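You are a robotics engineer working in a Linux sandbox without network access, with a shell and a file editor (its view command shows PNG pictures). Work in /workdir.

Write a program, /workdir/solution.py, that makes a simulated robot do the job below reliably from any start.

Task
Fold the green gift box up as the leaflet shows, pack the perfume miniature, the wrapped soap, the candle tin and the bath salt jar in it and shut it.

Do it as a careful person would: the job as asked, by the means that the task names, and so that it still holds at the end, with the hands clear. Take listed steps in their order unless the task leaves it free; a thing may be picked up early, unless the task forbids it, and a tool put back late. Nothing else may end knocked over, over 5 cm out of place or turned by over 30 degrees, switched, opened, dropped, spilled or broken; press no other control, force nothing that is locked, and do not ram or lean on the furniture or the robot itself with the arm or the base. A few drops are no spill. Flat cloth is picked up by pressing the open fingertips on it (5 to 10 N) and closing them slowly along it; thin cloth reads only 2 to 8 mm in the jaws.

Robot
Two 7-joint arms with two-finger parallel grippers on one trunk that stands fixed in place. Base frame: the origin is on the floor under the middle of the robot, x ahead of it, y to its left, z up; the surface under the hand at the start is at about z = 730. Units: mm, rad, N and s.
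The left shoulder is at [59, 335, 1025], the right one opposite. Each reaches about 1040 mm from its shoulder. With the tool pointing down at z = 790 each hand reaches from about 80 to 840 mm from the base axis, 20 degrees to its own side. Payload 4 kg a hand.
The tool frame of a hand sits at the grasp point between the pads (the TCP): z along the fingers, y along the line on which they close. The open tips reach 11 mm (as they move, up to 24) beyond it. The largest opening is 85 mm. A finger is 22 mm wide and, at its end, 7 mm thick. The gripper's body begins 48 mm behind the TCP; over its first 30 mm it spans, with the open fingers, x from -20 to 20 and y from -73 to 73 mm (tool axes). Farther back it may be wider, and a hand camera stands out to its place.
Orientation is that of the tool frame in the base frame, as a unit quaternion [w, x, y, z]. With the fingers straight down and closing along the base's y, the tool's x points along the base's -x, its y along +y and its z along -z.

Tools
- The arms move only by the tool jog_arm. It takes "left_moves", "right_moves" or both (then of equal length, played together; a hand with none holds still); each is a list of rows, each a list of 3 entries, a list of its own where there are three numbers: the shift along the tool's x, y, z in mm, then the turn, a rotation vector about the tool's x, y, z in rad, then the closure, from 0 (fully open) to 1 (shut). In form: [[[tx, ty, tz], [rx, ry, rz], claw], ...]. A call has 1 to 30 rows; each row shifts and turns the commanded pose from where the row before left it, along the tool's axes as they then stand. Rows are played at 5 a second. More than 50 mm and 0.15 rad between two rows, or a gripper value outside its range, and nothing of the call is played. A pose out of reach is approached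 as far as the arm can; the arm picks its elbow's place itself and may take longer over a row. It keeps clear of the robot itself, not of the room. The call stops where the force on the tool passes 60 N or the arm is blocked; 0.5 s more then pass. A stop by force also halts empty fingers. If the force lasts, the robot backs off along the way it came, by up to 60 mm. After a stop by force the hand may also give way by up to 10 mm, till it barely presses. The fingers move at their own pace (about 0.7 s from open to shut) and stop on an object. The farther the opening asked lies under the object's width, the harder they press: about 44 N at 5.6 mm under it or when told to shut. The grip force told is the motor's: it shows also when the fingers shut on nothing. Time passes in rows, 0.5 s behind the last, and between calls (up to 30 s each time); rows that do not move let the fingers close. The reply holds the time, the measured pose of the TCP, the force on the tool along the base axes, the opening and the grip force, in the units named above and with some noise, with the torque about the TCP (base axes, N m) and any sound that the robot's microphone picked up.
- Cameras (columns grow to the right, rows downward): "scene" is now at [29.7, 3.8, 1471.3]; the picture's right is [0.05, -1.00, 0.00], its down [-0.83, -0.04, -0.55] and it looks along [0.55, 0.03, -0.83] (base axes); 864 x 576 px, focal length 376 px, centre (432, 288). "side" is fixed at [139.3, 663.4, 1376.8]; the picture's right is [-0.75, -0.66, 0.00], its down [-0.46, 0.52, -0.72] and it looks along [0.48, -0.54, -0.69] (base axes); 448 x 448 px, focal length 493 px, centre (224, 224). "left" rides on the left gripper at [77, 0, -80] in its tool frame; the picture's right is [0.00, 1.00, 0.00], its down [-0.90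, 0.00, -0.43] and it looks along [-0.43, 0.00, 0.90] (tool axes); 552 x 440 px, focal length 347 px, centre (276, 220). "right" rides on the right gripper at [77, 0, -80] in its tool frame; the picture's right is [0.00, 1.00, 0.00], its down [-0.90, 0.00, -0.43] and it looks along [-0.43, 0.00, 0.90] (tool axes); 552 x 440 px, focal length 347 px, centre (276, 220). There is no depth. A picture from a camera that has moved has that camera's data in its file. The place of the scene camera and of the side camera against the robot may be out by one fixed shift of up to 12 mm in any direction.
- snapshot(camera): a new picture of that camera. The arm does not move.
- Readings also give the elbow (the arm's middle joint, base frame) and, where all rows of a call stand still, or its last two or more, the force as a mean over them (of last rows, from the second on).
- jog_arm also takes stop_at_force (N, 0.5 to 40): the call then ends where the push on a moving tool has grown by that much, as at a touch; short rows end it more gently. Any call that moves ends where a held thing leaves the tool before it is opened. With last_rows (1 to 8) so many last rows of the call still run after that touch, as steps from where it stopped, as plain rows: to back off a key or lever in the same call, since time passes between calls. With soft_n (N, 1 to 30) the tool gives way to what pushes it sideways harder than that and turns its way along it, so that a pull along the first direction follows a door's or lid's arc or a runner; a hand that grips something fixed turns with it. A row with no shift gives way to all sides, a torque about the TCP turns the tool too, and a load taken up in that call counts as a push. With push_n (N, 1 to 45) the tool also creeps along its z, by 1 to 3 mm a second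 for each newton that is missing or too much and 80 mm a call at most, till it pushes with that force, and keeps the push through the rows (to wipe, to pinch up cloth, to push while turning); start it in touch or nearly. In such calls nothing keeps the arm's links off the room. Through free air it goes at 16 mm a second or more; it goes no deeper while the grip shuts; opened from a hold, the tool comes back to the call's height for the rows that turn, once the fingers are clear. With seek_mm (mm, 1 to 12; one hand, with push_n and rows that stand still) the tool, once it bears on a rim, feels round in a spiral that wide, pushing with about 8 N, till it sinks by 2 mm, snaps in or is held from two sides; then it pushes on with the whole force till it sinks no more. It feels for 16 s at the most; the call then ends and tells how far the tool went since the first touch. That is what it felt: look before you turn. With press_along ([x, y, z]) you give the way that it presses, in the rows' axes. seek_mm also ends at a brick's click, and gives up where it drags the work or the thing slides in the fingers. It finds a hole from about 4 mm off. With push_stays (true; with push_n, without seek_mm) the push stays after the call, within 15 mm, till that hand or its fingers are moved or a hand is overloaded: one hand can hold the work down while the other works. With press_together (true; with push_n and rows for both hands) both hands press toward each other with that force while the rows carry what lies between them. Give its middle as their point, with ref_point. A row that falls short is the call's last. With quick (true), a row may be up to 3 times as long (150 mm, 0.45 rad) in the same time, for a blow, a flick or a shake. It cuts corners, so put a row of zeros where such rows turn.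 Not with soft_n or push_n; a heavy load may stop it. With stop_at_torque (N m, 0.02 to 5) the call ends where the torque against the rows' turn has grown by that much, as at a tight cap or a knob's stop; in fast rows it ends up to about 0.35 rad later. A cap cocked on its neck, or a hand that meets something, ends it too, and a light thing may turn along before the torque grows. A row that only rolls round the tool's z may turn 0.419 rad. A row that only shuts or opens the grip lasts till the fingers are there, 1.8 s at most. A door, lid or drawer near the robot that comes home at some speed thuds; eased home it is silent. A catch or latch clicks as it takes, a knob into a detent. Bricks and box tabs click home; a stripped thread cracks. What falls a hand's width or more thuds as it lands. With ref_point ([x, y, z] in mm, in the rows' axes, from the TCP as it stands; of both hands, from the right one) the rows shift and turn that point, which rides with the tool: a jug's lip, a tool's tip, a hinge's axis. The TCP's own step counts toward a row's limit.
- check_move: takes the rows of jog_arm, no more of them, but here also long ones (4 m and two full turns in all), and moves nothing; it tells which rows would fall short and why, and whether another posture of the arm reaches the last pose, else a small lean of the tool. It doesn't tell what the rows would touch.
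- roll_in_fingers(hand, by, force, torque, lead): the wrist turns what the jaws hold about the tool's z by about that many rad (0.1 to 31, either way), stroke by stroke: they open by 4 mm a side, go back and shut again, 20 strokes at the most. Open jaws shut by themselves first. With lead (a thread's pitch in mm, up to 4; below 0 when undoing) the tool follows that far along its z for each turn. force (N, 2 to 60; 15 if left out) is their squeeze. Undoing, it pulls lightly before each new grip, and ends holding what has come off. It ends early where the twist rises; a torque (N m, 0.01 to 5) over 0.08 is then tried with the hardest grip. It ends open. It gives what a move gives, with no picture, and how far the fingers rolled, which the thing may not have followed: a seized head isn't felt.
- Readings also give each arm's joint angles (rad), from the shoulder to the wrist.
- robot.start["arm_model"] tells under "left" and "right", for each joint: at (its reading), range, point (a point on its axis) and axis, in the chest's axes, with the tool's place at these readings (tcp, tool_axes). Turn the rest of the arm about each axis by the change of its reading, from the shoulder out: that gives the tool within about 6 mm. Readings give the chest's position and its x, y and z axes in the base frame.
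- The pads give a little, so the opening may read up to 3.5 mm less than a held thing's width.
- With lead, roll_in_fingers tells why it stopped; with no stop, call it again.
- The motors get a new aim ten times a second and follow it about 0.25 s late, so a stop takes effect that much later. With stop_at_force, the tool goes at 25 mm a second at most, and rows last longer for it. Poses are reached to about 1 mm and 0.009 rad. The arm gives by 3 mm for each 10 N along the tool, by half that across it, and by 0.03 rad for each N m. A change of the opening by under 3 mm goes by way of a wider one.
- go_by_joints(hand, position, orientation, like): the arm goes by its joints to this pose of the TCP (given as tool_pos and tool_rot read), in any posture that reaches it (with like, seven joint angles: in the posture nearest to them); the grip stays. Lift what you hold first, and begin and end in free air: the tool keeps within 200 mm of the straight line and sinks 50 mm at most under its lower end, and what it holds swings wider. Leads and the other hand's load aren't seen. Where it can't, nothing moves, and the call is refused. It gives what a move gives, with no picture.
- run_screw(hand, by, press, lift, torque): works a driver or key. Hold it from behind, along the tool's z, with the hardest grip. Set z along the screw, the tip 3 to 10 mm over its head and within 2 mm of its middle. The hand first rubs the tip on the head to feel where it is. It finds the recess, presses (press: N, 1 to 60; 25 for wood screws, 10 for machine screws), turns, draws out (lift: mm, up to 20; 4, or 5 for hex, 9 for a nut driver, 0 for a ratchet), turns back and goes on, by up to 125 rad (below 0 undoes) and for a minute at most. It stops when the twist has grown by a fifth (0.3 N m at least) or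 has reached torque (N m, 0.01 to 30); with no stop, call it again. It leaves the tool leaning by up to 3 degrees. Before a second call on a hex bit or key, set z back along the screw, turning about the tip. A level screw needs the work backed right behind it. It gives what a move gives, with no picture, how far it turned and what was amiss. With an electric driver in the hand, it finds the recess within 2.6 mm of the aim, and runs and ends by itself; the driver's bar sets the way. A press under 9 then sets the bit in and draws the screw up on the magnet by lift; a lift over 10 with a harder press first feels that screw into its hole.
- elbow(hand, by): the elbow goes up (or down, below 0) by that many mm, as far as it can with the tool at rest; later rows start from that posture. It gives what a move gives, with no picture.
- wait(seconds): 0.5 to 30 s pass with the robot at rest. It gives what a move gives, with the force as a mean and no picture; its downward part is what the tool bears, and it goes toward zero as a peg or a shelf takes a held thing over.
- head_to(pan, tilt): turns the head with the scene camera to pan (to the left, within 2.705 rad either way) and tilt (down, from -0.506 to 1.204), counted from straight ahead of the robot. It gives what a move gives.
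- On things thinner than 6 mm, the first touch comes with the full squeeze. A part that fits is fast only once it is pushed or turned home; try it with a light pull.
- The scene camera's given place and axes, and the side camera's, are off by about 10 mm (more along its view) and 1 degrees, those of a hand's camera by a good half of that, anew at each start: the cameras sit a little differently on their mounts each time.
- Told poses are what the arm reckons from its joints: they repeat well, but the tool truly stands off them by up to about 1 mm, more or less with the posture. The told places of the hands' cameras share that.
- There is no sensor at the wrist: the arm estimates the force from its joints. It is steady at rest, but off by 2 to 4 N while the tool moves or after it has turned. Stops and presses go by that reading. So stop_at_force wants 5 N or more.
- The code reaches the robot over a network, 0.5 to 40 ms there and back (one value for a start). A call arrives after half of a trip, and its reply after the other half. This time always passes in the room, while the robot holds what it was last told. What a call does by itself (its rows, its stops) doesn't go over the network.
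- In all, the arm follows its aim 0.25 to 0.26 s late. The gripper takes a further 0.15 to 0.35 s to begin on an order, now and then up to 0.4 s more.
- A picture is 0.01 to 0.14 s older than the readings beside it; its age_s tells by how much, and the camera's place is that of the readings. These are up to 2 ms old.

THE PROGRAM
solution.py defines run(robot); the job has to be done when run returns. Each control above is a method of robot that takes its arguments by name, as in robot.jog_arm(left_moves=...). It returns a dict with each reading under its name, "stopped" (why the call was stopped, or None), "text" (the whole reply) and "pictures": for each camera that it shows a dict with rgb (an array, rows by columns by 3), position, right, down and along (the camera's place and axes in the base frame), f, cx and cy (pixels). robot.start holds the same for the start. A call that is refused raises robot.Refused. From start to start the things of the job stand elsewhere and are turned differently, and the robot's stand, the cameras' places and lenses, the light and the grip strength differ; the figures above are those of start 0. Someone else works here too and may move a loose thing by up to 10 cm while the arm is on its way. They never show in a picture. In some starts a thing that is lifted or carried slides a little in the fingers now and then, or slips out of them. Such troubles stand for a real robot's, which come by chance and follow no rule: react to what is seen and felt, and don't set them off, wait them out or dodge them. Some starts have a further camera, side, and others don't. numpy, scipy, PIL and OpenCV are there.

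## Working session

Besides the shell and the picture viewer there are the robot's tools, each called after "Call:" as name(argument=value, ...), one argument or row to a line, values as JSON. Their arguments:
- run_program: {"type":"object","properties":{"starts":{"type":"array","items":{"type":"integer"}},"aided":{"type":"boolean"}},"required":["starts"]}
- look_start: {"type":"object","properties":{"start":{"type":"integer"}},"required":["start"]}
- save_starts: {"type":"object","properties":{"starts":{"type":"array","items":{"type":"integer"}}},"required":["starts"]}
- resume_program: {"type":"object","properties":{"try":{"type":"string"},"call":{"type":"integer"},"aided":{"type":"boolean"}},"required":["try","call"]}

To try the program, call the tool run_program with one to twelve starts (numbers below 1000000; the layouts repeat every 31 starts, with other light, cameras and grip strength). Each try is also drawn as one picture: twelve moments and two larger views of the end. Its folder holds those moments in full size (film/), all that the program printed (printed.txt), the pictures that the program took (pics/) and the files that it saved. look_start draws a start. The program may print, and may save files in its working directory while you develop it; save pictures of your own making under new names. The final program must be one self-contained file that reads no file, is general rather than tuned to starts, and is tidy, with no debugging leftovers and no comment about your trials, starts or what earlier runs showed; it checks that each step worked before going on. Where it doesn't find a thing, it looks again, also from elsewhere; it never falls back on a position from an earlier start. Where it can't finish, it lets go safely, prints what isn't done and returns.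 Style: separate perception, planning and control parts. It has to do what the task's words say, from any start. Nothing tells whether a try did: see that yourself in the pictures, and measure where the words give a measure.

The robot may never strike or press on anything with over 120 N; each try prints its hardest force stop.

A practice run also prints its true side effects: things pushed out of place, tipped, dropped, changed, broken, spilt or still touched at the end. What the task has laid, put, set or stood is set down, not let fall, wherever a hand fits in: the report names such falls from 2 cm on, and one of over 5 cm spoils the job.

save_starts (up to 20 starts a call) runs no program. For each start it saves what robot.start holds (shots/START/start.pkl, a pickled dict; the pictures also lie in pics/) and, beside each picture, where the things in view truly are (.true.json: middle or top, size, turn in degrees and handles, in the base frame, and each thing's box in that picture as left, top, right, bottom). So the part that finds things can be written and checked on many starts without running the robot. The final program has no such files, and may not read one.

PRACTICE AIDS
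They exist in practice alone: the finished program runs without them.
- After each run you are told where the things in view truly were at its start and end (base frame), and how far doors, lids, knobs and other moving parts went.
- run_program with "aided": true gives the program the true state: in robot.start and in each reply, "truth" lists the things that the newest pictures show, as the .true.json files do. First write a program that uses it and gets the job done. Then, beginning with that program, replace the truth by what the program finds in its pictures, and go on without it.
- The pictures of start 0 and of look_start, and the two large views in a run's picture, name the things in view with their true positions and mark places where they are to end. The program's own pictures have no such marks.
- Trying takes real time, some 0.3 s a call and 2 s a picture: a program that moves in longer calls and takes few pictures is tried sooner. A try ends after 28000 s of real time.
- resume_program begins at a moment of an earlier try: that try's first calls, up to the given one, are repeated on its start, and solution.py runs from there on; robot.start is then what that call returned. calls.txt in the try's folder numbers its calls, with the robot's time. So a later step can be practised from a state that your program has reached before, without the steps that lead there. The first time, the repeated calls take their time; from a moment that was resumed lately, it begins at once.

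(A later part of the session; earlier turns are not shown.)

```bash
def roll_wall(finger):
    """Push the raised front strip upright, then over the ears and down into the box."""
    out = vec(0, -1, 0)
    aims = [finger.aim(vec(0, y, z) + finger.stand_off(out)) for y, z in ((-108, 68), (-98, 66), (-88, 65), (-78, 64))]
    for angle in np.arange(35, 181, 5.0):
        along, ahead = swung(out, 90 + angle)
        pivot = vec(0, -76.5, 39.5) + 7 * swung(out, 90 + angle / 2)[0]
        aims.append(finger.aim(finger.touching(pivot + along * 28 - ahead * CARD / 2, -ahead, corners=PAD), ahead * 6))
    finger.follow(aims)
    finger.move(vec(0, -36, 14), pace=6)


def pinch_wall(finger):
    """Squeeze the inner wall against the front wall, low down, till its tabs stand over their slots."""
    arms, hand = finger.arms, finger.hand
    arms.grip(hand, 52)
    finger.move_free(vec(0, -60, 48))
    finger.move(vec(0, -60, 22), pace=6)
    if arms.lag(hand)[2] < -5:
        raise Trouble("the fingers landed on the front wall")
    finger.move(vec(0, -60, 3), pace=6)
    for opening in (36, 24, 0):
        arms.openings[hand] = opening
        finger.move(vec(0, -78 + max(opening, 10) / 2, 5.2 - tip_retreat(opening)), pace=4)
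        arms.wait(0.6)
    width = arms.width(hand)
    arms.grip(hand, 26)
    finger.move(vec(0, -72, 58))
    arms.grip(hand, 0)
    return width


def on_lid(wall, lid, distance):
    """A point on the lid's outer face at a distance from its hinge, for angles of back wall and lid."""
    back = vec(0, 1, 0)
    along, ahead = swung(back, wall + lid)
    return vec(0, 76.5, CARD / 2) + swung(back, wall)[0] * 38 + along * distance - ahead * CARD / 2


class LidHand:
    """A hand at the back (side 1) or front (side -1) of the box, led by the pad's edge that faces it."""

    def __init__(self, finger, side):
        self.finger, self.side, self.camera = finger, side, split_axes(finger.axes())[0]

    def aim(self, point, lean, push=(0, 0, 0)):
        axes = hand_axes(self.camera, 90 * self.side, lean)
        return self.finger.aim(self.finger.touching(vec(*point), vec(0, self.side, 0), axes, PAD), push, axes)

    def trace(self, points, lean, pace=45.0, push=(0, 0, 0)):
        """Lead the edge through points (y, z) in the box's middle plane."""
        self.finger.follow([self.aim((0, *point), lean, push) for point in points], pace)

    def carry(self, keys, rows=4):
        """Lead the edge over the lid by keys (back wall's angle, lid's angle, distance, lift, lean)."""
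        aims = []
        for first, last in zip(keys, keys[1:]):
            for wall, lid, distance, lift, lean in np.linspace(first, last, rows + 1)[1:]:
                aims.append(self.aim(on_lid(wall, lid, distance) + UP * lift, lean))
        self.finger.follow(aims)


def crease_lid(back):
    """With the floor held down, raise the lid and fold it till it and the back wall stay half raised."""
    find_edge(back.finger, vec(0, 259.2, 0), vec(0, 1, 0), 10)
    back.carry([(0, 0, 138, 0, 0), (4, 12, 138, 0, 0), (9, 28, 139, 0, 0), (12, 46, 140, 0, 0)])
    back.trace([(270, 100), (290, 16)], 0, 20)
    back.carry([(0, 14, 165, -22, 0), (0, 15, 143, -22, 0), (8, 38, 143, -22, 8), (10, 62, 121, 0, 20),
                (9, 83, 105, 0, 20), (3, 89, 50, 0, 20), (0, 88, 10, 0, 20)])
    back.trace([(114, 8), (112, 8)] + [on_lid(a, 0, 0)[1:] + [-2.5 - 1.5 * np.sin(np.radians(a)), 9]
                                       for a in (4, 8, 12, 16, 21, 26, 31, 36, 41, 46)], 20)
    back.finger.arms.wait(2)
    back.trace([(100, 26), (110, 18), (125, 12), (160, 12)], 20)


def crease_back_wall(back, front):
    """With the front hand as a stop, push the back wall upright."""
    front.trace([(-96, 55)], 28)
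    front.trace([(-96, 12), (-90, 12)], 28, 15)
    front.trace([(-78, 12)], 28, 4)
    points = [(76.5 + 38 * np.cos(np.radians(a)) - 6, 1.5 + 38 * np.sin(np.radians(a)) - np.interp(a, [22, 45, 90], [7, 8, 12]))
              for a in np.linspace(28, 98, 12)]
    back.trace([(140, 9), (122, 9), (113, 9), (109, 9)] + points, 16)
    back.finger.arms.wait(4)
    back.trace([(80, 27), (92, 26), (105, 24), (120, 24)], 16)


def pin_lid(back):
    """Bring the lid over and pin its hinge down on the back ears."""
    back.carry([(30, 50, 17, 0, 16), (48, 50, 17, 0, 16), (66, 54, 17, 0, 16), (84, 60, 17, 0, 16),
                (92, 66, 17, 0, 16), (92, 72, 17, -2, 16)])
    back.finger.follow([back.aim((0, 60, 45.5), 16, vec(0, -2, -24))], 3)


def tuck_lid(back, front):
    """Push the flap in over the front wall, let the lid sink, and press it home."""
    front.trace([(-104, 30)], 20)
    front.trace([(y, 45) for y in (-104, -92, -87, -83, -79, -75, -71, -67, -64, -61)], 3)
    back.finger.follow([back.aim((0, y, z), lean, vec(0, -5, -26))
                        for y, z, lean in np.linspace((62, 45.5, 16), (61, 41, 0), 7)[1:]])
    front.finger.follow([front.aim((x, -61, 45), 3) for x in (20, -20, 0)], 7)
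    front.trace([(-70, 45), (-80, 48), (-85, 75), (-40, 80)], 3, 20)
    front.trace([(-40, 37)], 3, 6, -UP * 8)
    back.finger.arms.wait(5)
E
python3 - <<'E'
p='/workdir/src/p3_plan.py'; s=open(p).read()
s=s.replace('''def spread_out(poses, points):''','''def glide(room, hand, start, end):
    """Tips and axes from one pose to another, turning whichever way round is easier on the wrist."""
    (first, first_lean), (last, last_lean) = split_axes(start[1]), split_axes(end[1])
    short = wrap(last - first)

    def poses(swing, count):
        leans = Rotation.from_rotvec(np.linspace(first_lean, last_lean, count)).as_matrix()
        return np.linspace(start[0], end[0], count), leans @ [hand_axes(c) for c in np.linspace(first, first + swing, count)]
    swing = min((short, short - np.copysign(360, short)),
                key=lambda swing: room.strain(hand, *poses(swing, 25)).mean() + abs(swing) / 1000)
    turned = np.radians(abs(swing)) + np.linalg.norm(last_lean - first_lean)
    return lambda count: poses(swing, count + 1), int(max(np.linalg.norm(end[0] - start[0]) / 44, turned / 0.135)) + 1


def transit(room, starts, ends):
    """Paths for both hands from one pair of poses to another, clear of each other and of the room."""
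    def apart(poses, hand, distance):
        wrists = {h: tip - axes[:, 2] * 150 for h, (tip, axes) in poses.items()}
        return poses[hand][0] + unit((wrists[hand] - wrists[other(hand)]) * [1, 1, 0]) * distance, poses[hand][1]

    def homeward(poses, hand, distance):
        way = PARKED[hand][0] - poses[hand][0]
        return poses[hand][0] + unit(way) * min(distance, np.linalg.norm(way)), poses[hand][1]

    def together(firsts, lasts):
        glides = {hand: glide(room, hand, firsts[hand], lasts[hand]) for hand in HANDS}
        count = max(count for _, count in glides.values())
        return {hand: poses(count) for hand, (poses, _) in glides.items()}

    def cost(legs):
        left, right = ([np.concatenate([leg[hand][part] for leg in legs]) for part in (0, 1)] for hand in HANDS)
        costs = (excess(hands_gap(*left, *right), 35, 5) + room.strain("left", *left) + room.strain("right", *right)
                 + crowding(forearm_at("left", *left), forearm_at("right", *right)))
        return costs.max() + costs.sum() / 30 + len(costs) / 100

    options = []
    for dodge, distance in [(apart, 0), (apart, 60), (apart, 130), (homeward, 100), (homeward, 220), (homeward, 600)]:
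        first, last = ({hand: dodge(poses, hand, distance) for hand in HANDS} for poses in (starts, ends))
        ways_out = [together(starts, first), together(last, ends)] if distance else []
        for halfway in [[]] + [[{hand: last[hand], other(hand): first[other(hand)]}] for hand in HANDS]:
            stops = [first] + halfway + [last]
            options.append(ways_out[:1] + [together(*pair) for pair in zip(stops, stops[1:])] + ways_out[1:])
    legs = min(options, key=cost)
    return {hand: [pose for leg in legs for pose in list(zip(*leg[hand]))[1:]] for hand in HANDS}


def viewpoint(room, hand, target, distance, turns):
    """The easiest pose from which the hand's camera looks at a target; `turns` are counted from the arm's way."""
    ahead = bearing(target - SHOULDERS[hand])
    poses = []
    for swing, lean in itertools.product(turns, (0, 10, 20, 30, 40)):
        axes = hand_axes(ahead + swing, ahead + 180, lean)
        poses.append((target - axes @ (CAMERA_PLACE + CAMERA_VIEW * distance), axes, lean / 60))
    return min(poses, key=lambda pose: room.strain(hand, *pose[:2]) + pose[2])[:2]


def spread_out(poses, points):''')
s=s.replace('''def split_axes(axes):''','''PARKED = {"left": (vec(330, 410, 950), hand_axes(-25)), "right": (vec(330, -410, 950), hand_axes(25))}


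def split_axes(axes):''')
s=s.replace('''def slide_route(room''','''def plan_grasp(room, good, place, foot_z, box_pose, neighbours):
    """(hand, its pose at the good, its axes at the slot in the box frame), for the least strain."""
    tip = vec(*place[:2], foot_z + GRASP_HEIGHT)
    slot = to_base(box_pose, (*good.slot, CARD + GRASP_HEIGHT))
    cameras = np.arange(0, 360, 15) if good.is_round else place[2] + vec(90, 270)
    options = []
    for hand in HANDS:
        def at_good(camera):
            fingers = tip + np.outer((-1, 1), heading(camera + 90)) * (good.size[0] / 2 + 14) + UP * 12
            gap = min([block.gap(fingers).min() for block in neighbours] + [99]) - 12
            return room.strain(hand, tip, hand_axes(camera), ignore="board") + excess(gap, 12, -6)

        def at_slot(camera):
            return room.strain(hand, slot, hand_axes(box_pose[2] + camera))
        pick, put = min(cameras, key=at_good), min((90, 270) if good.is_round else (0, 180), key=at_slot)
        options.append((at_good(pick) + at_slot(put), hand, (tip, hand_axes(pick)), hand_axes(put)))
    return min(options, key=lambda option: option[0])[1:]


def slide_route(room''')
s=s.replace('''    def gap(self, points):
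        return np.min([block.gap(points) for block in self.blocks.values()], 0)
''','''    def gap(self, points, ignore=None):
        return np.min([block.gap(points) for name, block in self.blocks.items() if name != ignore], 0)
''')
s=s.replace("def strain(self, hand, tips, axes):","def strain(self, hand, tips, axes, ignore=None):").replace("(self.gap(balls_at(tips, axes, OUTER_BALLS)) - OUTER","(self.gap(balls_at(tips, axes, OUTER_BALLS), ignore) - OUTER")
s=s.replace("AWKWARD, IMPOSSIBLE = 1.7, 50.0\n","AWKWARD, IMPOSSIBLE = 1.7, 50.0\nGRASP_HEIGHT = 3.0\n")
s=s.replace('''            cost, arm = self.worker.at(room, hand, poses)
''','''            cost, arm = self.worker.at(room, hand, poses)
            if self.motion == "pack":
                cost = cost + room.strain(hand, to_base(room.blocks["board"].pose, UP * 90), PARKED[hand][1])
''')
s=s.replace("front = [((0, -73, 42), 8)] * 3 + [((0, -87, 8), 28), ((0, -72, 45), 3)]","front = [((2, -22, 5), 10)] * 3 + [((0, -87, 8), 28), ((0, -72, 45), 3)]")
s=s.replace('''    def add_flap(picture, name, hinge, outward, length, leaves, goal, spots):
        tips = [vec(*hinge, 0) + heading(outward) * out + UP * z for out, z in ((length + 22, 1), (-16, 10))]
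        add(picture, name, "raise_flap", (hinge, outward, length), leaves''','''    def add_flap(picture, name, hinge, outward, length, leaves, goal, spots):
        tips = [vec(*hinge, 0) + heading(outward) * out + UP * z for out, z in ((length + 22, 1), (-16, 10))]
        add(picture, name, "raise_flap", (heading(outward), length), leaves''')
open(p,'w').write(s)
p='/workdir/src/p1_model.py'; s=open(p).read()
s=s.replace('''WRIST = 309.5   # wrist's middle behind the grasp point
''','''WRIST = 309.5   # wrist's middle behind the grasp point
CAMERA_PLACE, CAMERA_VIEW = vec(77, 0, -80 - TIP), vec(-0.43, 0, 0.9)     # from the shut fingertips
''').replace("True, (-42, -27))","True, (-45, -27))").replace("True, (42, -27))","True, (47, -27))")
open(p,'w').write(s)
p='/workdir/src/p2_percept.py'; s=open(p).read()
s+='''

class Box:
    """What is known of the box: its pose and the angles of its hinges."""

    def __init__(self):
        self.pose, self.angles = None, {}

    def height(self):
        return BLANK.edges(self.pose, self.angles)[:, 2].max() - TABLE_Z

    def track(self, views, moved=()):
        """Follow the box in new views; the hinges named in `moved` may now stand at any angle."""
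        self.pose, _, outlines = fit_box(views, self.pose, self.angles, spans=(10, 6, 3, 2, 1.5))
        found, expected = agreement(outlines)
        return found > 0.4 * expected
'''
open(p,'w').write(s)
E
cat > src/p5_job.py <<'E'
# ======================================================================================
# The job
# ======================================================================================

HOVER = 105.0
CARRY = 48.0        # height of a carried good's foot over the table
TRIES = 5


class Job:
    """Goes through the leaflet's steps, and checks each before the next."""

    def __init__(self, robot):
        self.robot, self.arms, self.room, self.box = robot, Arms(robot), Room(), Box()
        self.cameras = {name: Camera(name) for name in ("scene",) + HANDS}
        self.todo, self.tries, self.places = leaflet_steps(), {}, {}

    # ---- looking

    def view(self, name):
        return View(self.cameras[name], self.robot.snapshot(camera=name)["pictures"][name], self.arms.balls())

    def look(self, names=("scene",) + HANDS, moved=()):
        """Update the box from new pictures; returns how far it was from where it was expected."""
        before = to_base(self.box.pose, Room.BORNE)
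        if not self.box.track([self.view(name) for name in names], moved):
            raise Trouble("the box is not where it was expected")
        return np.linalg.norm(to_base(self.box.pose, Room.BORNE) - before, axis=1).max()

    def survey(self):
        """Find the blank, learn the cameras' errors from it, and map what stands round it."""
        for hand in HANDS:
            self.arms.reset(hand, *PARKED[hand])
            self.arms.grip(hand, 0)
        scene = self.view("scene")
        _, pose = search_box(scene, {}, vec(550, 80), 350, np.arange(-180, 180, 5))
        self.box.pose = fit_box([scene], pose, {}, spans=(15, 8, 4))[0]
        self.map_room(scene)
        for hand in HANDS:
            self.calibrate(hand)
        self.travel({})
        scene = self.view("scene")
        fit_box(self.calibration + [scene], self.box.pose, {}, cameras=[scene.camera], spans=(40, 25, 15, 8, 4, 3, 2))
        self.map_room(scene)

    def calibrate(self, hand):
        views = []
        for swing in (-110, 0, 110):
            self.travel({hand: viewpoint(self.room, hand, to_base(self.box.pose, (0, 50, 0)), 330, [swing, swing * 0.8])})
            views.append(self.view(hand))
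        self.box.pose, _, outlines = fit_box(views, self.box.pose, {}, cameras=[self.cameras[hand]],
                                             spans=(30, 20, 12, 8, 4, 2, 1.5))
        self.calibration = views

    def map_room(self, scene):
        room = Room()
        room.note_table(to_base(self.box.pose, Room.BORNE))
        room.add("board", Block(find_board(scene)[1], BOARD[:2] + (36,)))
        room.add("leaflet", Block(find_leaflet(scene)[1], LEAFLET, LEAFLET_SLOPE))
        room.note_table(find_table(scene, room.table, BLANK.edges(self.box.pose, {})))
        self.room = room

    # ---- moving

    def hover_height(self):
        return max(HOVER, self.box.height() + 30)

    def above(self, tip, axes):
        """The pose in the base frame that hovers over a pose in the box frame."""
        return to_base(self.box.pose, (*tip[:2], self.hover_height())), frame(self.box.pose)[1] @ axes

    def travel(self, ends):
        """Take the hands to poses over the table; a hand without one parks."""
        self.arms.play_free(transit(self.room, self.arms.aims, {**PARKED, **ends}))

    def approach(self, keys):
        """Hover over the first key poses, and make sure that the box is still there."""
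        self.travel({hand: self.above(*poses[0]) for hand, poses in keys.items()})
        if self.look(("scene", *keys)) > 20:
            raise Trouble("the box has been moved")

    def take_stance(self, stance, force, brace=(0, 0, 0)):
        """Bring both hands down and hold the card with one; returns the working and the holding finger."""
        self.approach(stance.keys)
        worker, holder = (Finger(self.arms, hand, self.box) for hand in (stance.worker, other(stance.worker)))
        firsts = {finger: stance.keys[finger.hand][0] for finger in (worker, holder)}
        self.arms.play_free({finger.hand: [finger.aim((*tip[:2], max(tip[2], 18)), axes=axes)]
                             for finger, (tip, axes) in firsts.items()}, 25)
        hold_down(holder, (*firsts[holder][0][:2], CARD), force, brace)
        if self.look(HANDS) > 12:
            raise Trouble("the box has been moved")
        return worker, holder

    def slide_box(self, hand, grip, poses):
        """Pinch a standing side and slide the box through the poses."""
        self.approach({hand: [grip]})
        finger, (tip, axes) = Finger(self.arms, hand, self.box), grip
        self.arms.grip(hand, 32)
        self.arms.play_free({hand: [finger.aim(tip, axes=axes)]}, 15)
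        self.arms.grip(hand, 0)
        try:
            self.arms.play({hand: [(to_base(pose, tip), frame(pose)[1] @ axes) for pose in poses]}, 20)
        finally:
            now, now_axes = self.arms.pose(hand)
            yaw = bearing(now_axes[:, 0]) - bearing(axes[:, 0])
            self.box.pose = vec(*(now - frame((0, 0, yaw))[1] @ tip)[:2], yaw)
            self.arms.grip(hand, 32)
        self.arms.rise(HOVER)
        self.arms.grip(hand, 0)
        self.look(("scene", hand))

    # ---- the steps

    def raise_flap(self, step, stance):
        out, length = step.where
        hinge = (stance.keys[stance.worker][0][0] - out * (length + 22)) * [1, 1, 0]
        worker, _ = self.take_stance(stance, 34, out * 5)
        if self.box.angles.get(step.name, 0) < 22:
            lift_edge(worker, hinge, out, length, 18 if step.name == "flap" else 16, 7, 0.5, 14)
        angle, force, seconds = (100, 6, 1) if step.name == "flap" else (150, 14, 3 if "wing" in step.name else 1.5)
        crease(worker, hinge, out, length, angle, force, seconds)

    def swing_ear(self, step, stance):
        worker, _ = self.take_stance(stance, 22)
        swing_ear(worker, *step.where, *((160, 5, 4) if step.where[1] > 0 else (150, 2, 0.5)))

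    def roll_wall(self, step, stance):
        out = vec(0, -1, 0)
        worker, _ = self.take_stance(stance, 30, out * 3)
        lift_edge(worker, out * 76.5, out, 81.5, 9, 1.8, 0, 18)
        roll_wall(worker)

    def lock_wall(self, step, stance):
        self.approach(stance.keys)
        finger = Finger(self.arms, stance.worker, self.box)
        pinch_wall(finger)
        hold_down(finger, (0, -73, 41), 22)

    def shut_lid(self, step, stance):
        worker, holder = self.take_stance(stance, 32)
        back, front = LidHand(worker, 1), LidHand(holder, -1)
        crease_lid(back)
        holder.move(holder.tip() + UP, pace=8)
        holder.move(holder.tip() + UP * 55)
        crease_back_wall(back, front)
        pin_lid(back)
        tuck_lid(back, front)

    def pack(self, step, stance):
        for good in GOODS:
            if not self.is_packed(good):
                self.pack_good(good, stance.worker)

    # ---- the goods

    def level_at(self, place):
        """Height of what a good stands on at a place."""
        point = vec(*place[:2], TABLE_Z + 1)
        if self.room.blocks["board"].gap(point) < 0:
            return TABLE_Z + BOARD[2]
        panel = BLANK.panel_at(to_local(self.box.pose, point[None]))[0]
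        return TABLE_Z + CARD * (panel >= 0 and abs(self.box.angles.get(BLANK.NAMES[panel], 0)) < 10)

    def spot(self, view, good, middle, half):
        """Note where a view shows a good near a place; tells whether it does."""
        score, place = find_good(view, good, middle, half, self.level_at(middle), 2.0)
        score, place = find_good(view, good, place, 8, self.level_at(place))
        if score > 0.35:
            self.places[good] = place
        return score > 0.35

    def search_good(self, good, hand):
        middles = [self.places[good]] if good in self.places else []
        middles += [self.room.blocks["board"].pose, self.box.pose]
        for turns, middle in itertools.product(([-30, 0, 30], [-110, -80, 80, 110]), middles):
            self.travel({hand: viewpoint(self.room, hand, vec(*middle[:2], TABLE_Z), 320, turns)})
            view = self.view(hand)
            for another in GOODS:
                if another not in self.places:
                    self.spot(view, another, middle, 170)
            if self.spot(view, good, middle, 200):
                return
        raise Trouble(f"the {good.name} cannot be found")

    def is_packed(self, good):
        return good in self.places and np.abs(to_local(self.box.pose, (*self.places[good][:2], 0))[:2] - good.slot).max() < 9

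    def pack_good(self, good, hand):
        arms = self.arms
        if good not in self.places:
            self.search_good(good, hand)
        for _ in range(3):
            neighbours = [Block(place, (g.size[0], g.size[1] + 38 * (g is GOODS[0]), 40))
                          for g, place in self.places.items() if g is not good]
            planned = self.places[good]
            hand, (tip, axes), put = plan_grasp(self.room, good, planned, self.level_at(planned), self.box.pose, neighbours)
            arms.openings[hand] = good.size[0] + 18
            self.travel({hand: (tip + UP * 70, axes)})
            if not self.spot(self.view(hand), good, planned, 25):
                self.search_good(good, hand)
            elif np.linalg.norm((self.places[good] - planned)[:2]) < 10 and abs(wrap(self.places[good][2] - planned[2], 180)) < 15:
                break
        else:
            raise Trouble(f"the {good.name} is not seen the same twice")
        place = self.places[good]
        tip, axes = vec(*place[:2], tip[2]), turn(UP, wrap(place[2] - planned[2], 180)) @ axes
        arms.play_free({hand: [(tip + UP * 32, axes), (tip + UP * 14, axes)]}, 12)
        arms.play_free({hand: [(tip, axes)]}, 6)
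        arms.grip(hand, 0)
        if abs(arms.width(hand) - good.size[0] + 1.5) > 5:
            raise Trouble(f"the {good.name} is not in the fingers")
        finger, lifted = Finger(arms, hand, self.box), (vec(*tip[:2], TABLE_Z + CARRY + GRASP_HEIGHT), axes)
        poses, count = glide(self.room, hand, lifted, finger.aim((*good.slot, CARRY + GRASP_HEIGHT), axes=put))
        arms.play({hand: [lifted]}, 12)
        arms.play_free({hand: list(zip(*poses(count)))}, 30)
        self.look(("scene", hand))
        arms.play_free({hand: [finger.aim((*good.slot, CARRY + GRASP_HEIGHT), axes=put)]}, 20)
        finger.move((*good.slot, 24), pace=8)
        if arms.lag(hand)[2] < -5:
            raise Trouble(f"the {good.name} met something over its place")
        finger.move((*good.slot, CARD + GRASP_HEIGHT), -UP * 2, pace=5)
        finger.move(finger.tip())
        arms.grip(hand, good.size[0] + 10)
        arms.rise(HOVER)
        self.places[good] = to_base(self.box.pose, (*good.slot, 0))
        if not self.spot(self.view(hand), good, self.places[good], 25) or not self.is_packed(good):
            raise Trouble(f"the {good.name} is not in its place")
        arms.grip(hand, 0)

    # ---- the order of things

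    def choose(self):
        """The next step and the stance for it, after sliding the box to a better place if need be."""
        def easiest():
            return min(((step, step.stance(self.room, self.box.pose)) for step in due(self.todo)),
                       key=lambda choice: choice[1].cost)
        step, stance = easiest()
        if stance.cost > 1.4:
            gain, *route = slide_route(self.room, self.box.pose, self.box.angles, self.todo)
            if gain > 0.7:
                self.slide_box(*route)
                step, stance = easiest()
        return step, stance

    def advance(self):
        step, stance = self.choose()
        getattr(self, step.motion)(step, stance)
        self.box.angles.update(step.leaves)
        self.arms.rise(self.hover_height())
        self.look(("scene", *stance.keys), step.leaves)
        for name, (low, high) in step.goal.items():
            if not low <= self.box.angles[name] <= high:
                raise Trouble(f"the {name} stands at {self.box.angles[name]:.0f} degrees")
        self.todo.remove(step)

    def run(self):
        self.survey()
        while self.todo:
            self.advance()
        self.travel({})


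def run(robot):
    Job(robot).run()
E
cat > dev/wrap.py <<'E'

# ---------------- dev wrapper
import builtins, pickle, time, traceback, base64, zlib, functools
np.set_printoptions(suppress=True, precision=1, linewidth=220)
_log = open('log.txt', 'w')
def say(*a): builtins.print(*a, file=_log, flush=True)
TN = {'left lid wing': 'left wing', 'right lid wing': 'right wing', 'lid flap': 'flap'}
SH = {'left side':'Ls','right side':'Rs','left front ear':'Lfe','right front ear':'Rfe','left back ear':'Lbe','right back ear':'Rbe','front wall':'FW','wall top':'WT','inner wall':'IW','back wall':'BW','lid':'Lid','left wing':'Lw','right wing':'Rw','flap':'Fl'}
class Spy:
    def __init__(s, r):
        s.r = r; s.start = r.start; s.Refused = r.Refused; s.n = 0; s.T = {}; s.shots = 0; s.clock = r.start.get('clock', 0); s.note(r.start)
    def note(s, rep):
        s.clock = rep.get('clock', s.clock)
        for t in rep.get('truth') or []:
            n = t['name'].replace('green gift box ', ''); s.T[TN.get(n, n)] = t
    def __getattr__(s, k):
        f = getattr(s.r, k)
        def g(**kw):
            s.n += 1; rep = f(**kw); s.note(rep)
            if k == 'snapshot': s.shots += 1
            else:
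                odd = [l for l in rep['text'].split('\n') if ': [' not in l and 'grip_' not in l and 'clock' not in l and 'joints allow' not in l and l.strip() not in ('stopped: no', 'stopped: None', '')]
                if odd: say('    #%d' % s.n, ' / '.join(odd)[:200])
            return rep
        return g
    def angles(s): return {n: s.T[n]['now'] for n in SH if n in s.T}
    def pose(s):
        b = s.T.get('green gift box'); return b and vec(*b['centre'][:2], b['yaw'])
def angs(a, only=None): return ' '.join('%s%.0f' % (SH[n], v) for n, v in a.items() if (abs(v) > 1.5 if only is None else n in only))
J = None; LOOKS = []; CK = {}
def state(tag, f=None):
    s = '  %-10s t%.0f ' % (tag, J.robot.clock) + angs(J.robot.angles(), getattr(J, 'focus', None))
    b = J.robot.T.get('green gift box')
    if b and b['tilt']: s += ' tilt%d' % b['tilt']
    for h in ([f.hand] if f else HANDS):
        t = to_local(J.box.pose, J.arms.pose(h)[0])
        if t[2] < 150:
            F = np.linalg.solve(J.arms.give(h), J.arms.lag(h)) @ frame(J.box.pose)[1]
            s += ' |%s %.1f,%.1f,%.1f F%.0f,%.0f,%.0f' % (h[0], *t, *F) + (' w%.1f' % J.arms.width(h) if J.arms.width(h) > .5 else '')
    say(s)
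def traced(name):
    f = globals()[name]
    def g(*a, **k):
        try: return f(*a, **k)
        finally: state(name)
    globals()[name] = g
for _n in TRACE: traced(_n)
_wait = Arms.wait
def wait(s, seconds):
    _wait(s, seconds)
    if 'wait' in OPT: state('wait')
Arms.wait = wait
_view = Job.view
def view(s, name):
    v = _view(s, name); v.shot = s.robot.shots; return v
Job.view = view
_track = Box.track
def track(s, views, moved=(), *a, **k):
    before = (s.pose.copy(), dict(s.angles)); t0 = time.process_time(); ok = _track(s, views, moved, *a, **k); R = J.robot; tp, ta = R.pose(), R.angles()
    LOOKS.append(dict(views=[(v.camera.name, v.shot, v.balls, v.camera.mount.copy(), v.camera.gains) for v in views], before=before, moved=list(moved), pose=tp, angles=ta, est=(s.pose.copy(), dict(s.angles)), step=getattr(J, 'stepname', ''), things={g.name: R.T.get(g.name) for g in GOODS}))
    pickle.dump(LOOKS, open('looks.pkl', 'wb'))
    if tp is not None:
        e = s.pose - tp; e[2] = wrap(e[2])
        if moved or not ok or np.abs(e).max() > 2 or 'looks' in OPT:
            say('  look%d' % (len(LOOKS) - 1), ''.join(v.camera.name[0] for v in views), '' if ok else 'LOST', 'err', e, ' '.join('%s%.0f/%.0f' % (SH[n], s.angles.get(n, 0), ta.get(n, np.nan)) for n in SH if n in moved or abs(s.angles.get(n, 0) - ta.get(n, 0)) > 8 and n in ta), '%.1fs' % (time.process_time() - t0))
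        if 'truepose' in OPT and (not ok or np.abs(e).max() > 3): s.pose = tp; ok = True
        if 'trueangles' in OPT: s.angles.update({n: v for n, v in ta.items() if abs(v) > 3 or n in s.angles})
    elif moved or not ok:
        say('  look%d' % (len(LOOKS) - 1), '' if ok else 'LOST', s.pose, angs(s.angles, moved))
    return ok
Box.track = track
def logged(name, text):
    f = getattr(Job, name)
    def g(s, *a, **k):
        t = text(s, *a)
        if t: say(t)
        return f(s, *a, **k)
    setattr(Job, name, g)
def steptext(s, step, stance):
    s.focus = set(step.leaves) if step.name not in ('lid',) else {'back wall', 'lid', 'flap', 'left wing', 'right wing'}; s.stepname = step.name
    def d(h):
        c, l = split_axes(stance.keys[h][0][1]); return '%s %s cam%.0f lean%.0f@%.0f' % (h[0], stance.keys[h][0][0][:2].astype(int).tolist(), c, np.degrees(np.linalg.norm(l)), bearing(l) - 90)
    return '#%d t%.0f %s cost %.1f box %s: ' % (s.robot.n, s.robot.clock, step.name.upper(), stance.cost, s.box.pose.astype(int).tolist()) + '; '.join(map(d, stance.keys))
for _n in ('raise_flap', 'swing_ear', 'roll_wall', 'lock_wall', 'shut_lid', 'pack'): logged(_n, steptext)
logged('slide_box', lambda s, h, g, p: '#%d t%.0f SLIDE %s %s -> %s' % (s.robot.n, s.robot.clock, h, p[0].astype(int).tolist(), p[-1].astype(int).tolist()))
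logged('pack_good', lambda s, g, *a: ' #%d t%.0f %s' % (s.robot.n, s.robot.clock, g.name))
_spot = Job.spot
def spot(s, view, good, *a, **k):
    ok = _spot(s, view, good, *a, **k); t = s.robot.T.get(good.name)
    if not ok: say('   not seen', good.name)
    elif t:
        c = to_base((*t['centre'][:2], t['yaw']), (0, -9.5 if good is GOODS[0] else 0, 0)); p = s.places[good]; e = p[:2] - c[:2]; a = wrap(p[2] - t['yaw'], 1 if good.is_round else 180)
        if np.abs(e).max() > 2.5 or abs(a) > 4 or t['tilt']: say('   seen', good.name, e, round(a), 'tilt', t['tilt'])
    return ok
Job.spot = spot
_T = Trouble.__init__
def _tinit(s, *a):
    say('  !! #%d t%.0f' % (J.robot.n, J.robot.clock), *a); Exception.__init__(s, *a)
    if J.box.pose is not None: state('trouble')
Trouble.__init__ = _tinit
_advance = Job.advance
def advance(s, *a, **k):
    if s.todo[0].name in STOP: raise SystemExit
    s.arms.wait(0.5)
    d = dict(aims=s.arms.aims, openings=s.arms.openings, model=s.arms.model, pose=s.box.pose, angles=s.box.angles, todo=[x.name for x in s.todo], tries=s.tries, places={g.name: p for g, p in s.places.items()},
             cams={n: (c.mount, c.gains) for n, c in s.cameras.items()}, blocks={n: (b.pose, b.size, b.slope) for n, b in s.room.blocks.items()}, table=s.room.table)
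    CK[s.robot.n] = pickle.dumps(d); pickle.dump(CK, open('ck.pkl', 'wb')); say('@%d' % s.robot.n) if 'ck' in OPT else 0
    return _advance(s, *a, **k)
Job.advance = advance
_init = Job.__init__
def init(s, robot):
    global J
    J = s
    if RESUME:
        d = pickle.loads(zlib.decompress(base64.b64decode(RESUME))); robot.start = dict(robot.start, arm_model=d['model'])
    _init(s, robot)
    if RESUME:
        s.arms.aims, s.arms.openings, s.box.pose, s.box.angles, s.tries = d['aims'], d['openings'], d['pose'], d['angles'], d['tries']
        s.todo = [x for x in s.todo if x.name in d['todo']]; s.places = {g: d['places'][g.name] for g in GOODS if g.name in d['places']}
        for n, (m, g) in d['cams'].items(): s.cameras[n].mount, s.cameras[n].gains = m, g
        s.room.blocks = {n: Block(*b) for n, b in d['blocks'].items()}; s.room.table = d['table']; s.survey = lambda: None; robot.n = RESUME_AT
Job.__init__ = init
_run = run
def run(robot):
    t0 = time.time(); R = Spy(robot)
    try: _run(R)
    except (SystemExit, Trouble): pass
    except Exception: say(traceback.format_exc())
    say('END #%d t%.0f real %.0f cpu %.0f' % (R.n, R.clock, time.time() - t0, time.process_time()), angs(R.angles()), 'todo', [x.name for x in J.todo][:3])
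E
cat > dev/build.py <<'E'
"""build.py [final] [opt=a,b] [trace=a,b] [stop=a] [resume=DIR:CALL] [extra=file]"""
import sys,glob,pickle,zlib,base64
A=dict((a.split('=',1)+[''])[:2] for a in sys.argv[1:])
s='\n\n'.join(open(f).read().rstrip('\n')+'\n' for f in sorted(glob.glob('/workdir/src/p*.py')))
if 'final' not in A:
    L=lambda k:[x.replace('_',' ') if k=='stop' else x for x in A.get(k,'').split(',') if x]
    R,at='',0
    if 'resume' in A:
        d,at=A['resume'].split(':'); ck=pickle.load(open(glob.glob(f'/workdir/runs/{d}/ck.pkl')[0],'rb')); at=max(k for k in ck if k<=int(at)); print('resume at',at,pickle.loads(ck[at])['todo'][:2]); R=base64.b64encode(zlib.compress(ck[at])).decode()
    s+=f'\nOPT={L("opt")}; TRACE={L("trace")}; STOP={L("stop")}; RESUME={R!r}; RESUME_AT={at}\n'+open('/workdir/dev/wrap.py').read()
    if 'extra' in A: s+=open(A['extra']).read()
compile(s,'solution.py','exec'); open('/workdir/solution.py','w').write(s)
E
cat > dev/logs.sh <<'E'
#!/bin/bash
cd /workdir; n=${1:-$(ls runs | sort -V | tail -1 | cut -d_ -f1)}; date; for d in runs/${n}_*; do echo "== $d"; cut -c1-${2:-210} $d/log.txt; done
E
chmod +x dev/logs.sh
cat > dev/t7.py <<'E'
exec(open('/workdir/dev/pt.py').read())
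R=json.load(open('/workdir/dev/rooms.json')); S=leaflet_steps()
for s in map(int,sys.argv[1:]):
    T=R[str(s)]; room=Room(); pose=np.array(T['box'],float)
    room.add('board',Block(np.array(T['board']),(170,200,36))); room.add('leaflet',Block(np.array(T['leaflet']),LEAFLET,LEAFLET_SLOPE)); room.note_table(np.array(T['table']))
    todo=list(S); ang={}; cur=dict(PARKED); line=str(s); t=time.time()
    while todo:
        pick=lambda:min(((x.stance(room,pose),x) for x in due(todo)),key=lambda z:z[0].cost)
        st,x=pick()
        if st.cost>1.4 and ang:
            gain,hand,grip,way=slide_route(room,pose,ang,todo)
            if gain>0.7: pose=way[-1]; st,x=pick(); cur=dict(PARKED); line+=' >'
        ab=lambda k:(to_base(pose,(*k[0][:2],105)),frame(pose)[1]@k[1])
        t1=time.time(); P=transit(room,cur,{**PARKED,**{h:ab(k[0]) for h,k in st.keys.items()}})
        l,r=([np.array([p[i] for p in P[h]]) for i in(0,1)] for h in HANDS)
        line+=' [%d g%.0f c%.1f s%.1f]'%(len(l[0]),hands_gap(*l,*r).min(),crowding(forearm_at('left',*l),forearm_at('right',*r)).max(),max(room.strain('left',*l).max(),room.strain('right',*r).max()))
        cur={**PARKED,**{h:ab(k[-1]) for h,k in st.keys.items()}}; todo.remove(x); ang.update(x.leaves)
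    print(line,'%.1f'%(time.time()-t1))
E
python3 dev/build.py opt=trueangles,truepose,wait,looks trace=hold_down,find_edge,lift_edge,crease,swing_ear,roll_wall,pinch_wall,crease_lid,crease_back_wall,pin_lid,tuck_lid; python3 dev/t7.py 1 3 8 13 21 5
```

```text
1 [24 g121 c0.0 s0.0] [21 g54 c0.0 s0.0] [25 g36 c0.0 s0.0] [21 g28 c0.0 s0.0] [7 g35 c0.0 s0.0] [12 g31 c0.0 s0.0] [15 g33 c0.0 s0.0] [16 g55 c0.0 s0.0] [15 g94 c0.0 s0.1] [26 g54 c0.0 s0.0] > [16 g84 c0.0 s0.0] [15 g46 c0.0 s0.0] [15 g222 c0.0 s0.2] 0.3
3 [18 g115 c0.0 s0.1] [15 g76 c0.0 s0.5] [27 g47 c0.0 s0.1] [33 g85 c0.0 s0.0] [29 g60 c0.0 s0.1] [30 g77 c0.2 s0.7] [39 g32 c0.0 s0.1] [21 g46 c0.0 s0.2] > [16 g84 c0.0 s0.0] [18 g69 c0.0 s0.5] [43 g31 c0.0 s0.1] [32 g42 c0.0 s0.1] [14 g222 c0.0 s0.3] 0.3
8 [14 g104 c0.0 s0.0] [10 g43 c0.0 s0.0] [16 g36 c0.0 s0.0] [18 g50 c0.0 s0.0] [14 g30 c0.0 s0.0] [8 g41 c0.0 s0.0] [36 g67 c0.0 s0.2] [21 g26 c0.0 s0.1] > [21 g108 c0.0 s0.2] [16 g85 c0.0 s0.6] > [15 g49 c0.4 s0.0] [16 g42 c0.0 s0.3] > [35 g224 c0.0 s52.0] 0.3
13 [19 g80 c0.0 s0.2] > [21 g103 c0.0 s0.0] [32 g90 c0.0 s0.1] [14 g52 c0.0 s0.0] [26 g69 c0.0 s0.0] [7 g49 c0.0 s0.0] [43 g22 c0.0 s0.2] [15 g55 c0.0 s0.0] [16 g88 c0.0 s0.0] [21 g79 c0.0 s0.7] [24 g61 c0.0 s0.1] [21 g46 c0.0 s0.1] [25 g223 c0.0 s0.7] 0.3
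21 [16 g104 c0.0 s0.2] [8 g44 c0.0 s0.1] [8 g43 c0.0 s0.0] [21 g53 c0.0 s0.0] [14 g33 c0.0 s0.0] [37 g58 c0.0 s0.1] [16 g58 c0.0 s0.3] [17 g31 c0.0 s0.2] > [16 g84 c0.0 s0.0] [35 g73 c0.0 s0.0] [47 g40 c0.0 s0.2] [21 g38 c0.0 s0.1] [16 g223 c0.0 s0.0] 0.3
5 [19 g103 c0.0 s0.0] [6 g47 c0.0 s0.0] [30 g52 c0.0 s0.0] [8 g51 c0.0 s0.0] [16 g67 c0.0 s0.0] [25 g12 c0.8 s0.2] > [17 g167 c0.0 s0.0] [17 g64 c0.0 s0.0] [18 g78 c0.0 s0.0] [10 g37 c0.0 s0.0] [39 g81 c0.0 s0.1] [21 g69 c0.0 s0.1] > [16 g223 c0.0 s0.3] 0.3
```

Call:
run_program(
  starts=[1,3,21],
  aided=true,
)

```text
start 1: the program ran to its end; ended at 83 s after 42 calls; force stops 0; side effects: none; picture: runs/043_start1/film.png
truly, at the start (base frame, mm): green gift box middle [487.0, 192.0, 731.0], turned 47.0 degrees; perfume miniature middle [560.0, -215.0, 749.0], turned 176.0 degrees; green gift box inside top [486.0, 193.0, 733.0], turned 47.0 degrees; wrapped soap middle [477.0, -208.0, 749.0], turned 180.0 degrees; candle tin middle [568.0, -115.0, 750.0], turned 176.0 degrees; bath salt jar middle [484.0, -109.0, 751.0], turned 176.0 degrees; goods board middle [522.0, -164.0, 734.0], turned 176.0 degrees; green gift box back wall middle [418.0, 257.0, 731.0], turned to -0.0 degrees (shut 90.0, open 0.0); green gift box right side middle [567.0, 276.0, 731.0], turned to 0.0 degrees (shut 90.0, open 0.0); green gift box right back ear middle [497.0, 341.0, 731.0], turned to 0.0 degrees (shut 90.0, open 0.0); green gift box front wall middle [557.0, 126.0, 731.0], turned to -0.0 degrees (shut 90.0, open 0.0); green gift box lid middle [352.0, 319.0, 731.0], turned to 0.0 degrees (shut 90.0, open 0.0); green gift box right front ear middle [637.0, 210.0, 731.0], turned to 0.0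 degrees (shut 90.0, open 0.0); green gift box left side middle [408.0, 108.0, 731.0], turned to 0.0 degrees (shut 90.0, open 0.0); green gift box right lid wing middle [423.0, 398.0, 731.0], turned to 0.0 degrees (shut 90.0, open 0.0); green gift box left back ear middle [339.0, 173.0, 731.0], turned to 0.0 degrees (shut 90.0, open 0.0)
truly, at the end (base frame, mm): green gift box middle [487.0, 192.0, 731.0], turned 47.0 degrees; perfume miniature middle [560.0, -215.0, 749.0], turned 176.0 degrees; green gift box inside top [486.0, 193.0, 733.0], turned 47.0 degrees; wrapped soap middle [477.0, -208.0, 749.0], turned 180.0 degrees; candle tin middle [568.0, -115.0, 750.0], turned 176.0 degrees; bath salt jar middle [484.0, -109.0, 751.0], turned 176.0 degrees; green gift box right side middle [555.0, 265.0, 750.0], turned to 79.2 degrees (shut 90.0, open 0.0); green gift box right front ear middle [629.0, 202.0, 749.0], turned to -11.5 degrees (shut 90.0, open 0.0); green gift box left side middle [408.0, 107.0, 732.0], turned to 0.1 degrees (shut 90.0, open 0.0); green gift box right back ear middle [489.0, 332.0, 749.0], turned to -11.5 degrees (shut 90.0, open 0.0); green gift box back wall middle [417.0, 257.0, 732.0], turned to 0.0 degrees (shut 90.0, open 0.0); green gift box front wall middle [557.0, 126.0, 732.0], turned to 0.0 degrees (shut 90.0, open 0.0); green gift box left back ear middle [339.0, 173.0, 732.0], turned to 0.1 degrees (shut 90.0, open 0.0); green gift box wall top middle [573.0, 111.0, 732.0], turned to -0.0 degrees (shut 90.0, open 0.0); green gift box left front ear middle [478.0, 41.0, 732.0], turned to 0.0 degrees (shut 90.0, open 0.0); green gift box inner wall middle [589.0, 96.0, 732.0], turned to -0.0 degrees (shut 90.0, open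 0.0)
truly, parts that move: green gift box back wall turns from 90 (shut) to 0 (open) degrees: -0 at the start, -0 to 0.2 on the way, 0 at the end; green gift box right side turns from 90 (shut) to 0 (open) degrees: 0 at the start, 0 to 147.5 on the way, 79.2 at the end; green gift box right back ear turns from 90 (shut) to 0 (open) degrees: 0 at the start, -30.9 to 0.1 on the way, -11.5 at the end; green gift box front wall turns from 90 (shut) to 0 (open) degrees: -0 at the start, -0 to -0 on the way, 0 at the end; green gift box lid turns from 90 (shut) to 0 (open) degrees: 0 at the start, 0 to 0 on the way, 0 at the end; green gift box right front ear turns from 90 (shut) to 0 (open) degrees: 0 at the start, -31 to 0 on the way, -11.5 at the end; green gift box left side turns from 90 (shut) to 0 (open) degrees: 0 at the start, 0 to 0.1 on the way, 0.1 at the end; green gift box right lid wing turns from 90 (shut) to 0 (open) degrees: 0 at the start, 0 to 0 on the way, 0 at the end

start 3: the program ran to its end; ended at 82 s after 44 calls; force stops 0; side effects: none; picture: runs/043_start3/film.png
truly, at the start (base frame, mm): green gift box middle [609.0, 97.0, 731.0], turned -39.0 degrees; perfume miniature middle [601.0, -135.0, 749.0], turned -103.0 degrees; green gift box inside top [610.0, 98.0, 733.0], turned -39.0 degrees; wrapped soap middle [582.0, -217.0, 749.0], turned -99.0 degrees; candle tin middle [504.0, -112.0, 750.0], turned -103.0 degrees; bath salt jar middle [485.0, -194.0, 751.0], turned -103.0 degrees; green gift box left side middle [519.0, 169.0, 731.0], turned to 0.0 degrees (shut 90.0, open 0.0); green gift box left front ear middle [459.0, 93.0, 731.0], turned to 0.0 degrees (shut 90.0, open 0.0); goods board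 middle [545.0, -165.0, 734.0], turned -103.0 degrees; green gift box front wall middle [549.0, 22.0, 731.0], turned to -0.0 degrees (shut 90.0, open 0.0); green gift box wall top middle [535.0, 4.0, 731.0], turned to -0.0 degrees (shut 90.0, open 0.0); green gift box inner wall middle [522.0, -13.0, 731.0], turned to 0.0 degrees (shut 90.0, open 0.0); green gift box left back ear middle [578.0, 243.0, 731.0], turned to 0.0 degrees (shut 90.0, open 0.0); green gift box back wall middle [669.0, 172.0, 731.0], turned to -0.0 degrees (shut 90.0, open 0.0); green gift box right side middle [700.0, 24.0, 731.0], turned to 0.0 degrees (shut 90.0, open 0.0); green gift box right front ear middle [639.0, -51.0, 731.0], turned to 0.0 degrees (shut 90.0, open 0.0)
truly, at the end (base frame, mm): green gift box middle [611.0, 95.0, 731.0], turned -39.0 degrees; perfume miniature middle [601.0, -135.0, 749.0], turned -103.0 degrees; green gift box inside top [612.0, 96.0, 733.0], turned -39.0 degrees; wrapped soap middle [582.0, -217.0, 749.0], turned -99.0 degrees; candle tin middle [504.0, -112.0, 750.0], turned -103.0 degrees; bath salt jar middle [485.0, -194.0, 751.0], turned -103.0 degrees; green gift box left side middle [533.0, 158.0, 750.0], turned to 77.2 degrees (shut 90.0, open 0.0); green gift box right side middle [702.0, 22.0, 732.0], turned to 0.2 degrees (shut 90.0, open 0.0); green gift box left back ear middle [591.0, 233.0, 749.0], turned to -4.2 degrees (shut 90.0, open 0.0); green gift box left front ear middle [471.0, 84.0, 750.0], turned to -4.2 degrees (shut 90.0, open 0.0); green gift box front wall middle [551.0, 20.0, 732.0], turned to 0.0 degrees (shut 90.0, open 0.0); green gift box back wall middle [671.0, 170.0, 732.0], turned to 0.0 degrees (shut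 90.0, open 0.0); green gift box wall top middle [537.0, 3.0, 732.0], turned to -0.0 degrees (shut 90.0, open 0.0); green gift box right front ear middle [641.0, -53.0, 732.0], turned to 0.1 degrees (shut 90.0, open 0.0); green gift box right back ear middle [761.0, 97.0, 732.0], turned to 0.4 degrees (shut 90.0, open 0.0); green gift box inner wall middle [524.0, -14.0, 732.0], turned to -0.0 degrees (shut 90.0, open 0.0)
truly, parts that move: green gift box left side turns from 90 (shut) to 0 (open) degrees: 0 at the start, 0 to 142.7 on the way, 77.2 at the end; green gift box left front ear turns from 90 (shut) to 0 (open) degrees: 0 at the start, -18.6 to 0.1 on the way, -4.2 at the end; green gift box front wall turns from 90 (shut) to 0 (open) degrees: -0 at the start, -0 to -0 on the way, 0 at the end; green gift box wall top turns from 90 (shut) to 0 (open) degrees: -0 at the start, -0 to -0 on the way, -0 at the end; green gift box inner wall turns from 90 (shut) to 0 (open) degrees: 0 at the start, 0 to 0 on the way, -0 at the end; green gift box left back ear turns from 90 (shut) to 0 (open) degrees: 0 at the start, -18.6 to 0.3 on the way, -4.2 at the end; green gift box back wall turns from 90 (shut) to 0 (open) degrees: -0 at the start, -0 to 0.1 on the way, 0 at the end; green gift box right side turns from 90 (shut) to 0 (open) degrees: 0 at the start, 0 to 0.2 on the way, 0.2 at the end

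start 21: the program ran to its end; ended at 85 s after 42 calls; force stops 0; side effects: none; picture: runs/043_start21/film.png
truly, at the start (base frame, mm): green gift box middle [603.0, -65.0, 731.0], turned -56.0 degrees; perfume miniature middle [396.0, -268.0, 749.0], turned -34.0 degrees; green gift box inside top [604.0, -64.0, 733.0], turned -56.0 degrees; wrapped soap middle [466.0, -315.0, 749.0], turned -30.0 degrees; candle tin middle [340.0, -351.0, 750.0], turned -34.0 degrees; bath salt jar middle [410.0, -398.0, 751.0], turned -34.0 degrees; green gift box left front ear middle [458.0, -24.0, 731.0], turned to 0.0 degrees (shut 90.0, open 0.0); green gift box left side middle [538.0, 31.0, 731.0], turned to 0.0 degrees (shut 90.0, open 0.0); green gift box inner wall middle [487.0, -143.0, 731.0], turned to 0.0 degrees (shut 90.0, open 0.0); green gift box wall top middle [505.0, -131.0, 731.0], turned to -0.0 degrees (shut 90.0, open 0.0); green gift box front wall middle [523.0, -119.0, 731.0], turned to -0.0 degrees (shut 90.0, open 0.0); goods board middle [404.0, -331.0, 734.0], turned -34.0 degrees; green gift box left back ear middle [617.0, 84.0, 731.0], turned to 0.0 degrees (shut 90.0, open 0.0); green gift box right front ear middle [587.0, -215.0, 731.0], turned to 0.0 degrees (shut 90.0, open 0.0); green gift box back wall middle [682.0, -11.0, 731.0], turned to -0.0 degrees (shut 90.0, open 0.0); green gift box right side middle [667.0, -161.0, 731.0], turned to 0.0 degrees (shut 90.0, open 0.0)
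truly, at the end (base frame, mm): green gift box middle [602.0, -64.0, 731.0], turned -56.0 degrees; perfume miniature middle [396.0, -268.0, 749.0], turned -34.0 degrees; green gift box inside top [603.0, -63.0, 733.0], turned -56.0 degrees; wrapped soap middle [466.0, -315.0, 749.0], turned -30.0 degrees; candle tin middle [340.0, -351.0, 750.0], turned -34.0 degrees; bath salt jar middle [410.0, -398.0, 751.0], turned -34.0 degrees; green gift box right side middle [658.0, -148.0, 750.0], turned to 78.6 degrees (shut 90.0, open 0.0); green gift box right back ear middle [738.0, -98.0, 749.0], turned to -9.5 degrees (shut 90.0, open 0.0); green gift box left side middle [538.0, 32.0, 732.0], turned to 0.1 degrees (shut 90.0, open 0.0); green gift box right front ear middle [580.0, -204.0, 749.0], turned to -9.4 degrees (shut 90.0, open 0.0); green gift box back wall middle [682.0, -11.0, 732.0], turned to 0.0 degrees (shut 90.0, open 0.0); green gift box front wall middle [522.0, -118.0, 732.0], turned to 0.0 degrees (shut 90.0, open 0.0); green gift box wall top middle [504.0, -130.0, 732.0], turned to -0.0 degrees (shut 90.0, open 0.0); green gift box left back ear middle [617.0, 84.0, 732.0], turned to 0.1 degrees (shut 90.0, open 0.0); green gift box left front ear middle [457.0, -22.0, 732.0], turned to 0.0 degrees (shut 90.0, open 0.0); green gift box inner wall middle [485.0, -142.0, 732.0], turned to -0.0 degrees (shut 90.0, open 0.0)
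truly, parts that move: green gift box left front ear turns from 90 (shut) to 0 (open) degrees: 0 at the start, 0 to 0 on the way, 0 at the end; green gift box left side turns from 90 (shut) to 0 (open) degrees: 0 at the start, 0 to 0.1 on the way, 0.1 at the end; green gift box inner wall turns from 90 (shut) to 0 (open) degrees: 0 at the start, 0 to 0 on the way, -0 at the end; green gift box wall top turns from 90 (shut) to 0 (open) degrees: -0 at the start, -0 to -0 on the way, -0 at the end; green gift box front wall turns from 90 (shut) to 0 (open) degrees: -0 at the start, -0 to -0 on the way, 0 at the end; green gift box left back ear turns from 90 (shut) to 0 (open) degrees: 0 at the start, 0 to 0.1 on the way, 0.1 at the end; green gift box right front ear turns from 90 (shut) to 0 (open) degrees: 0 at the start, -27.9 to 0 on the way, -9.4 at the end; green gift box back wall turns from 90 (shut) to 0 (open) degrees: -0 at the start, -0 to 0.2 on the way, 0 at the end
```

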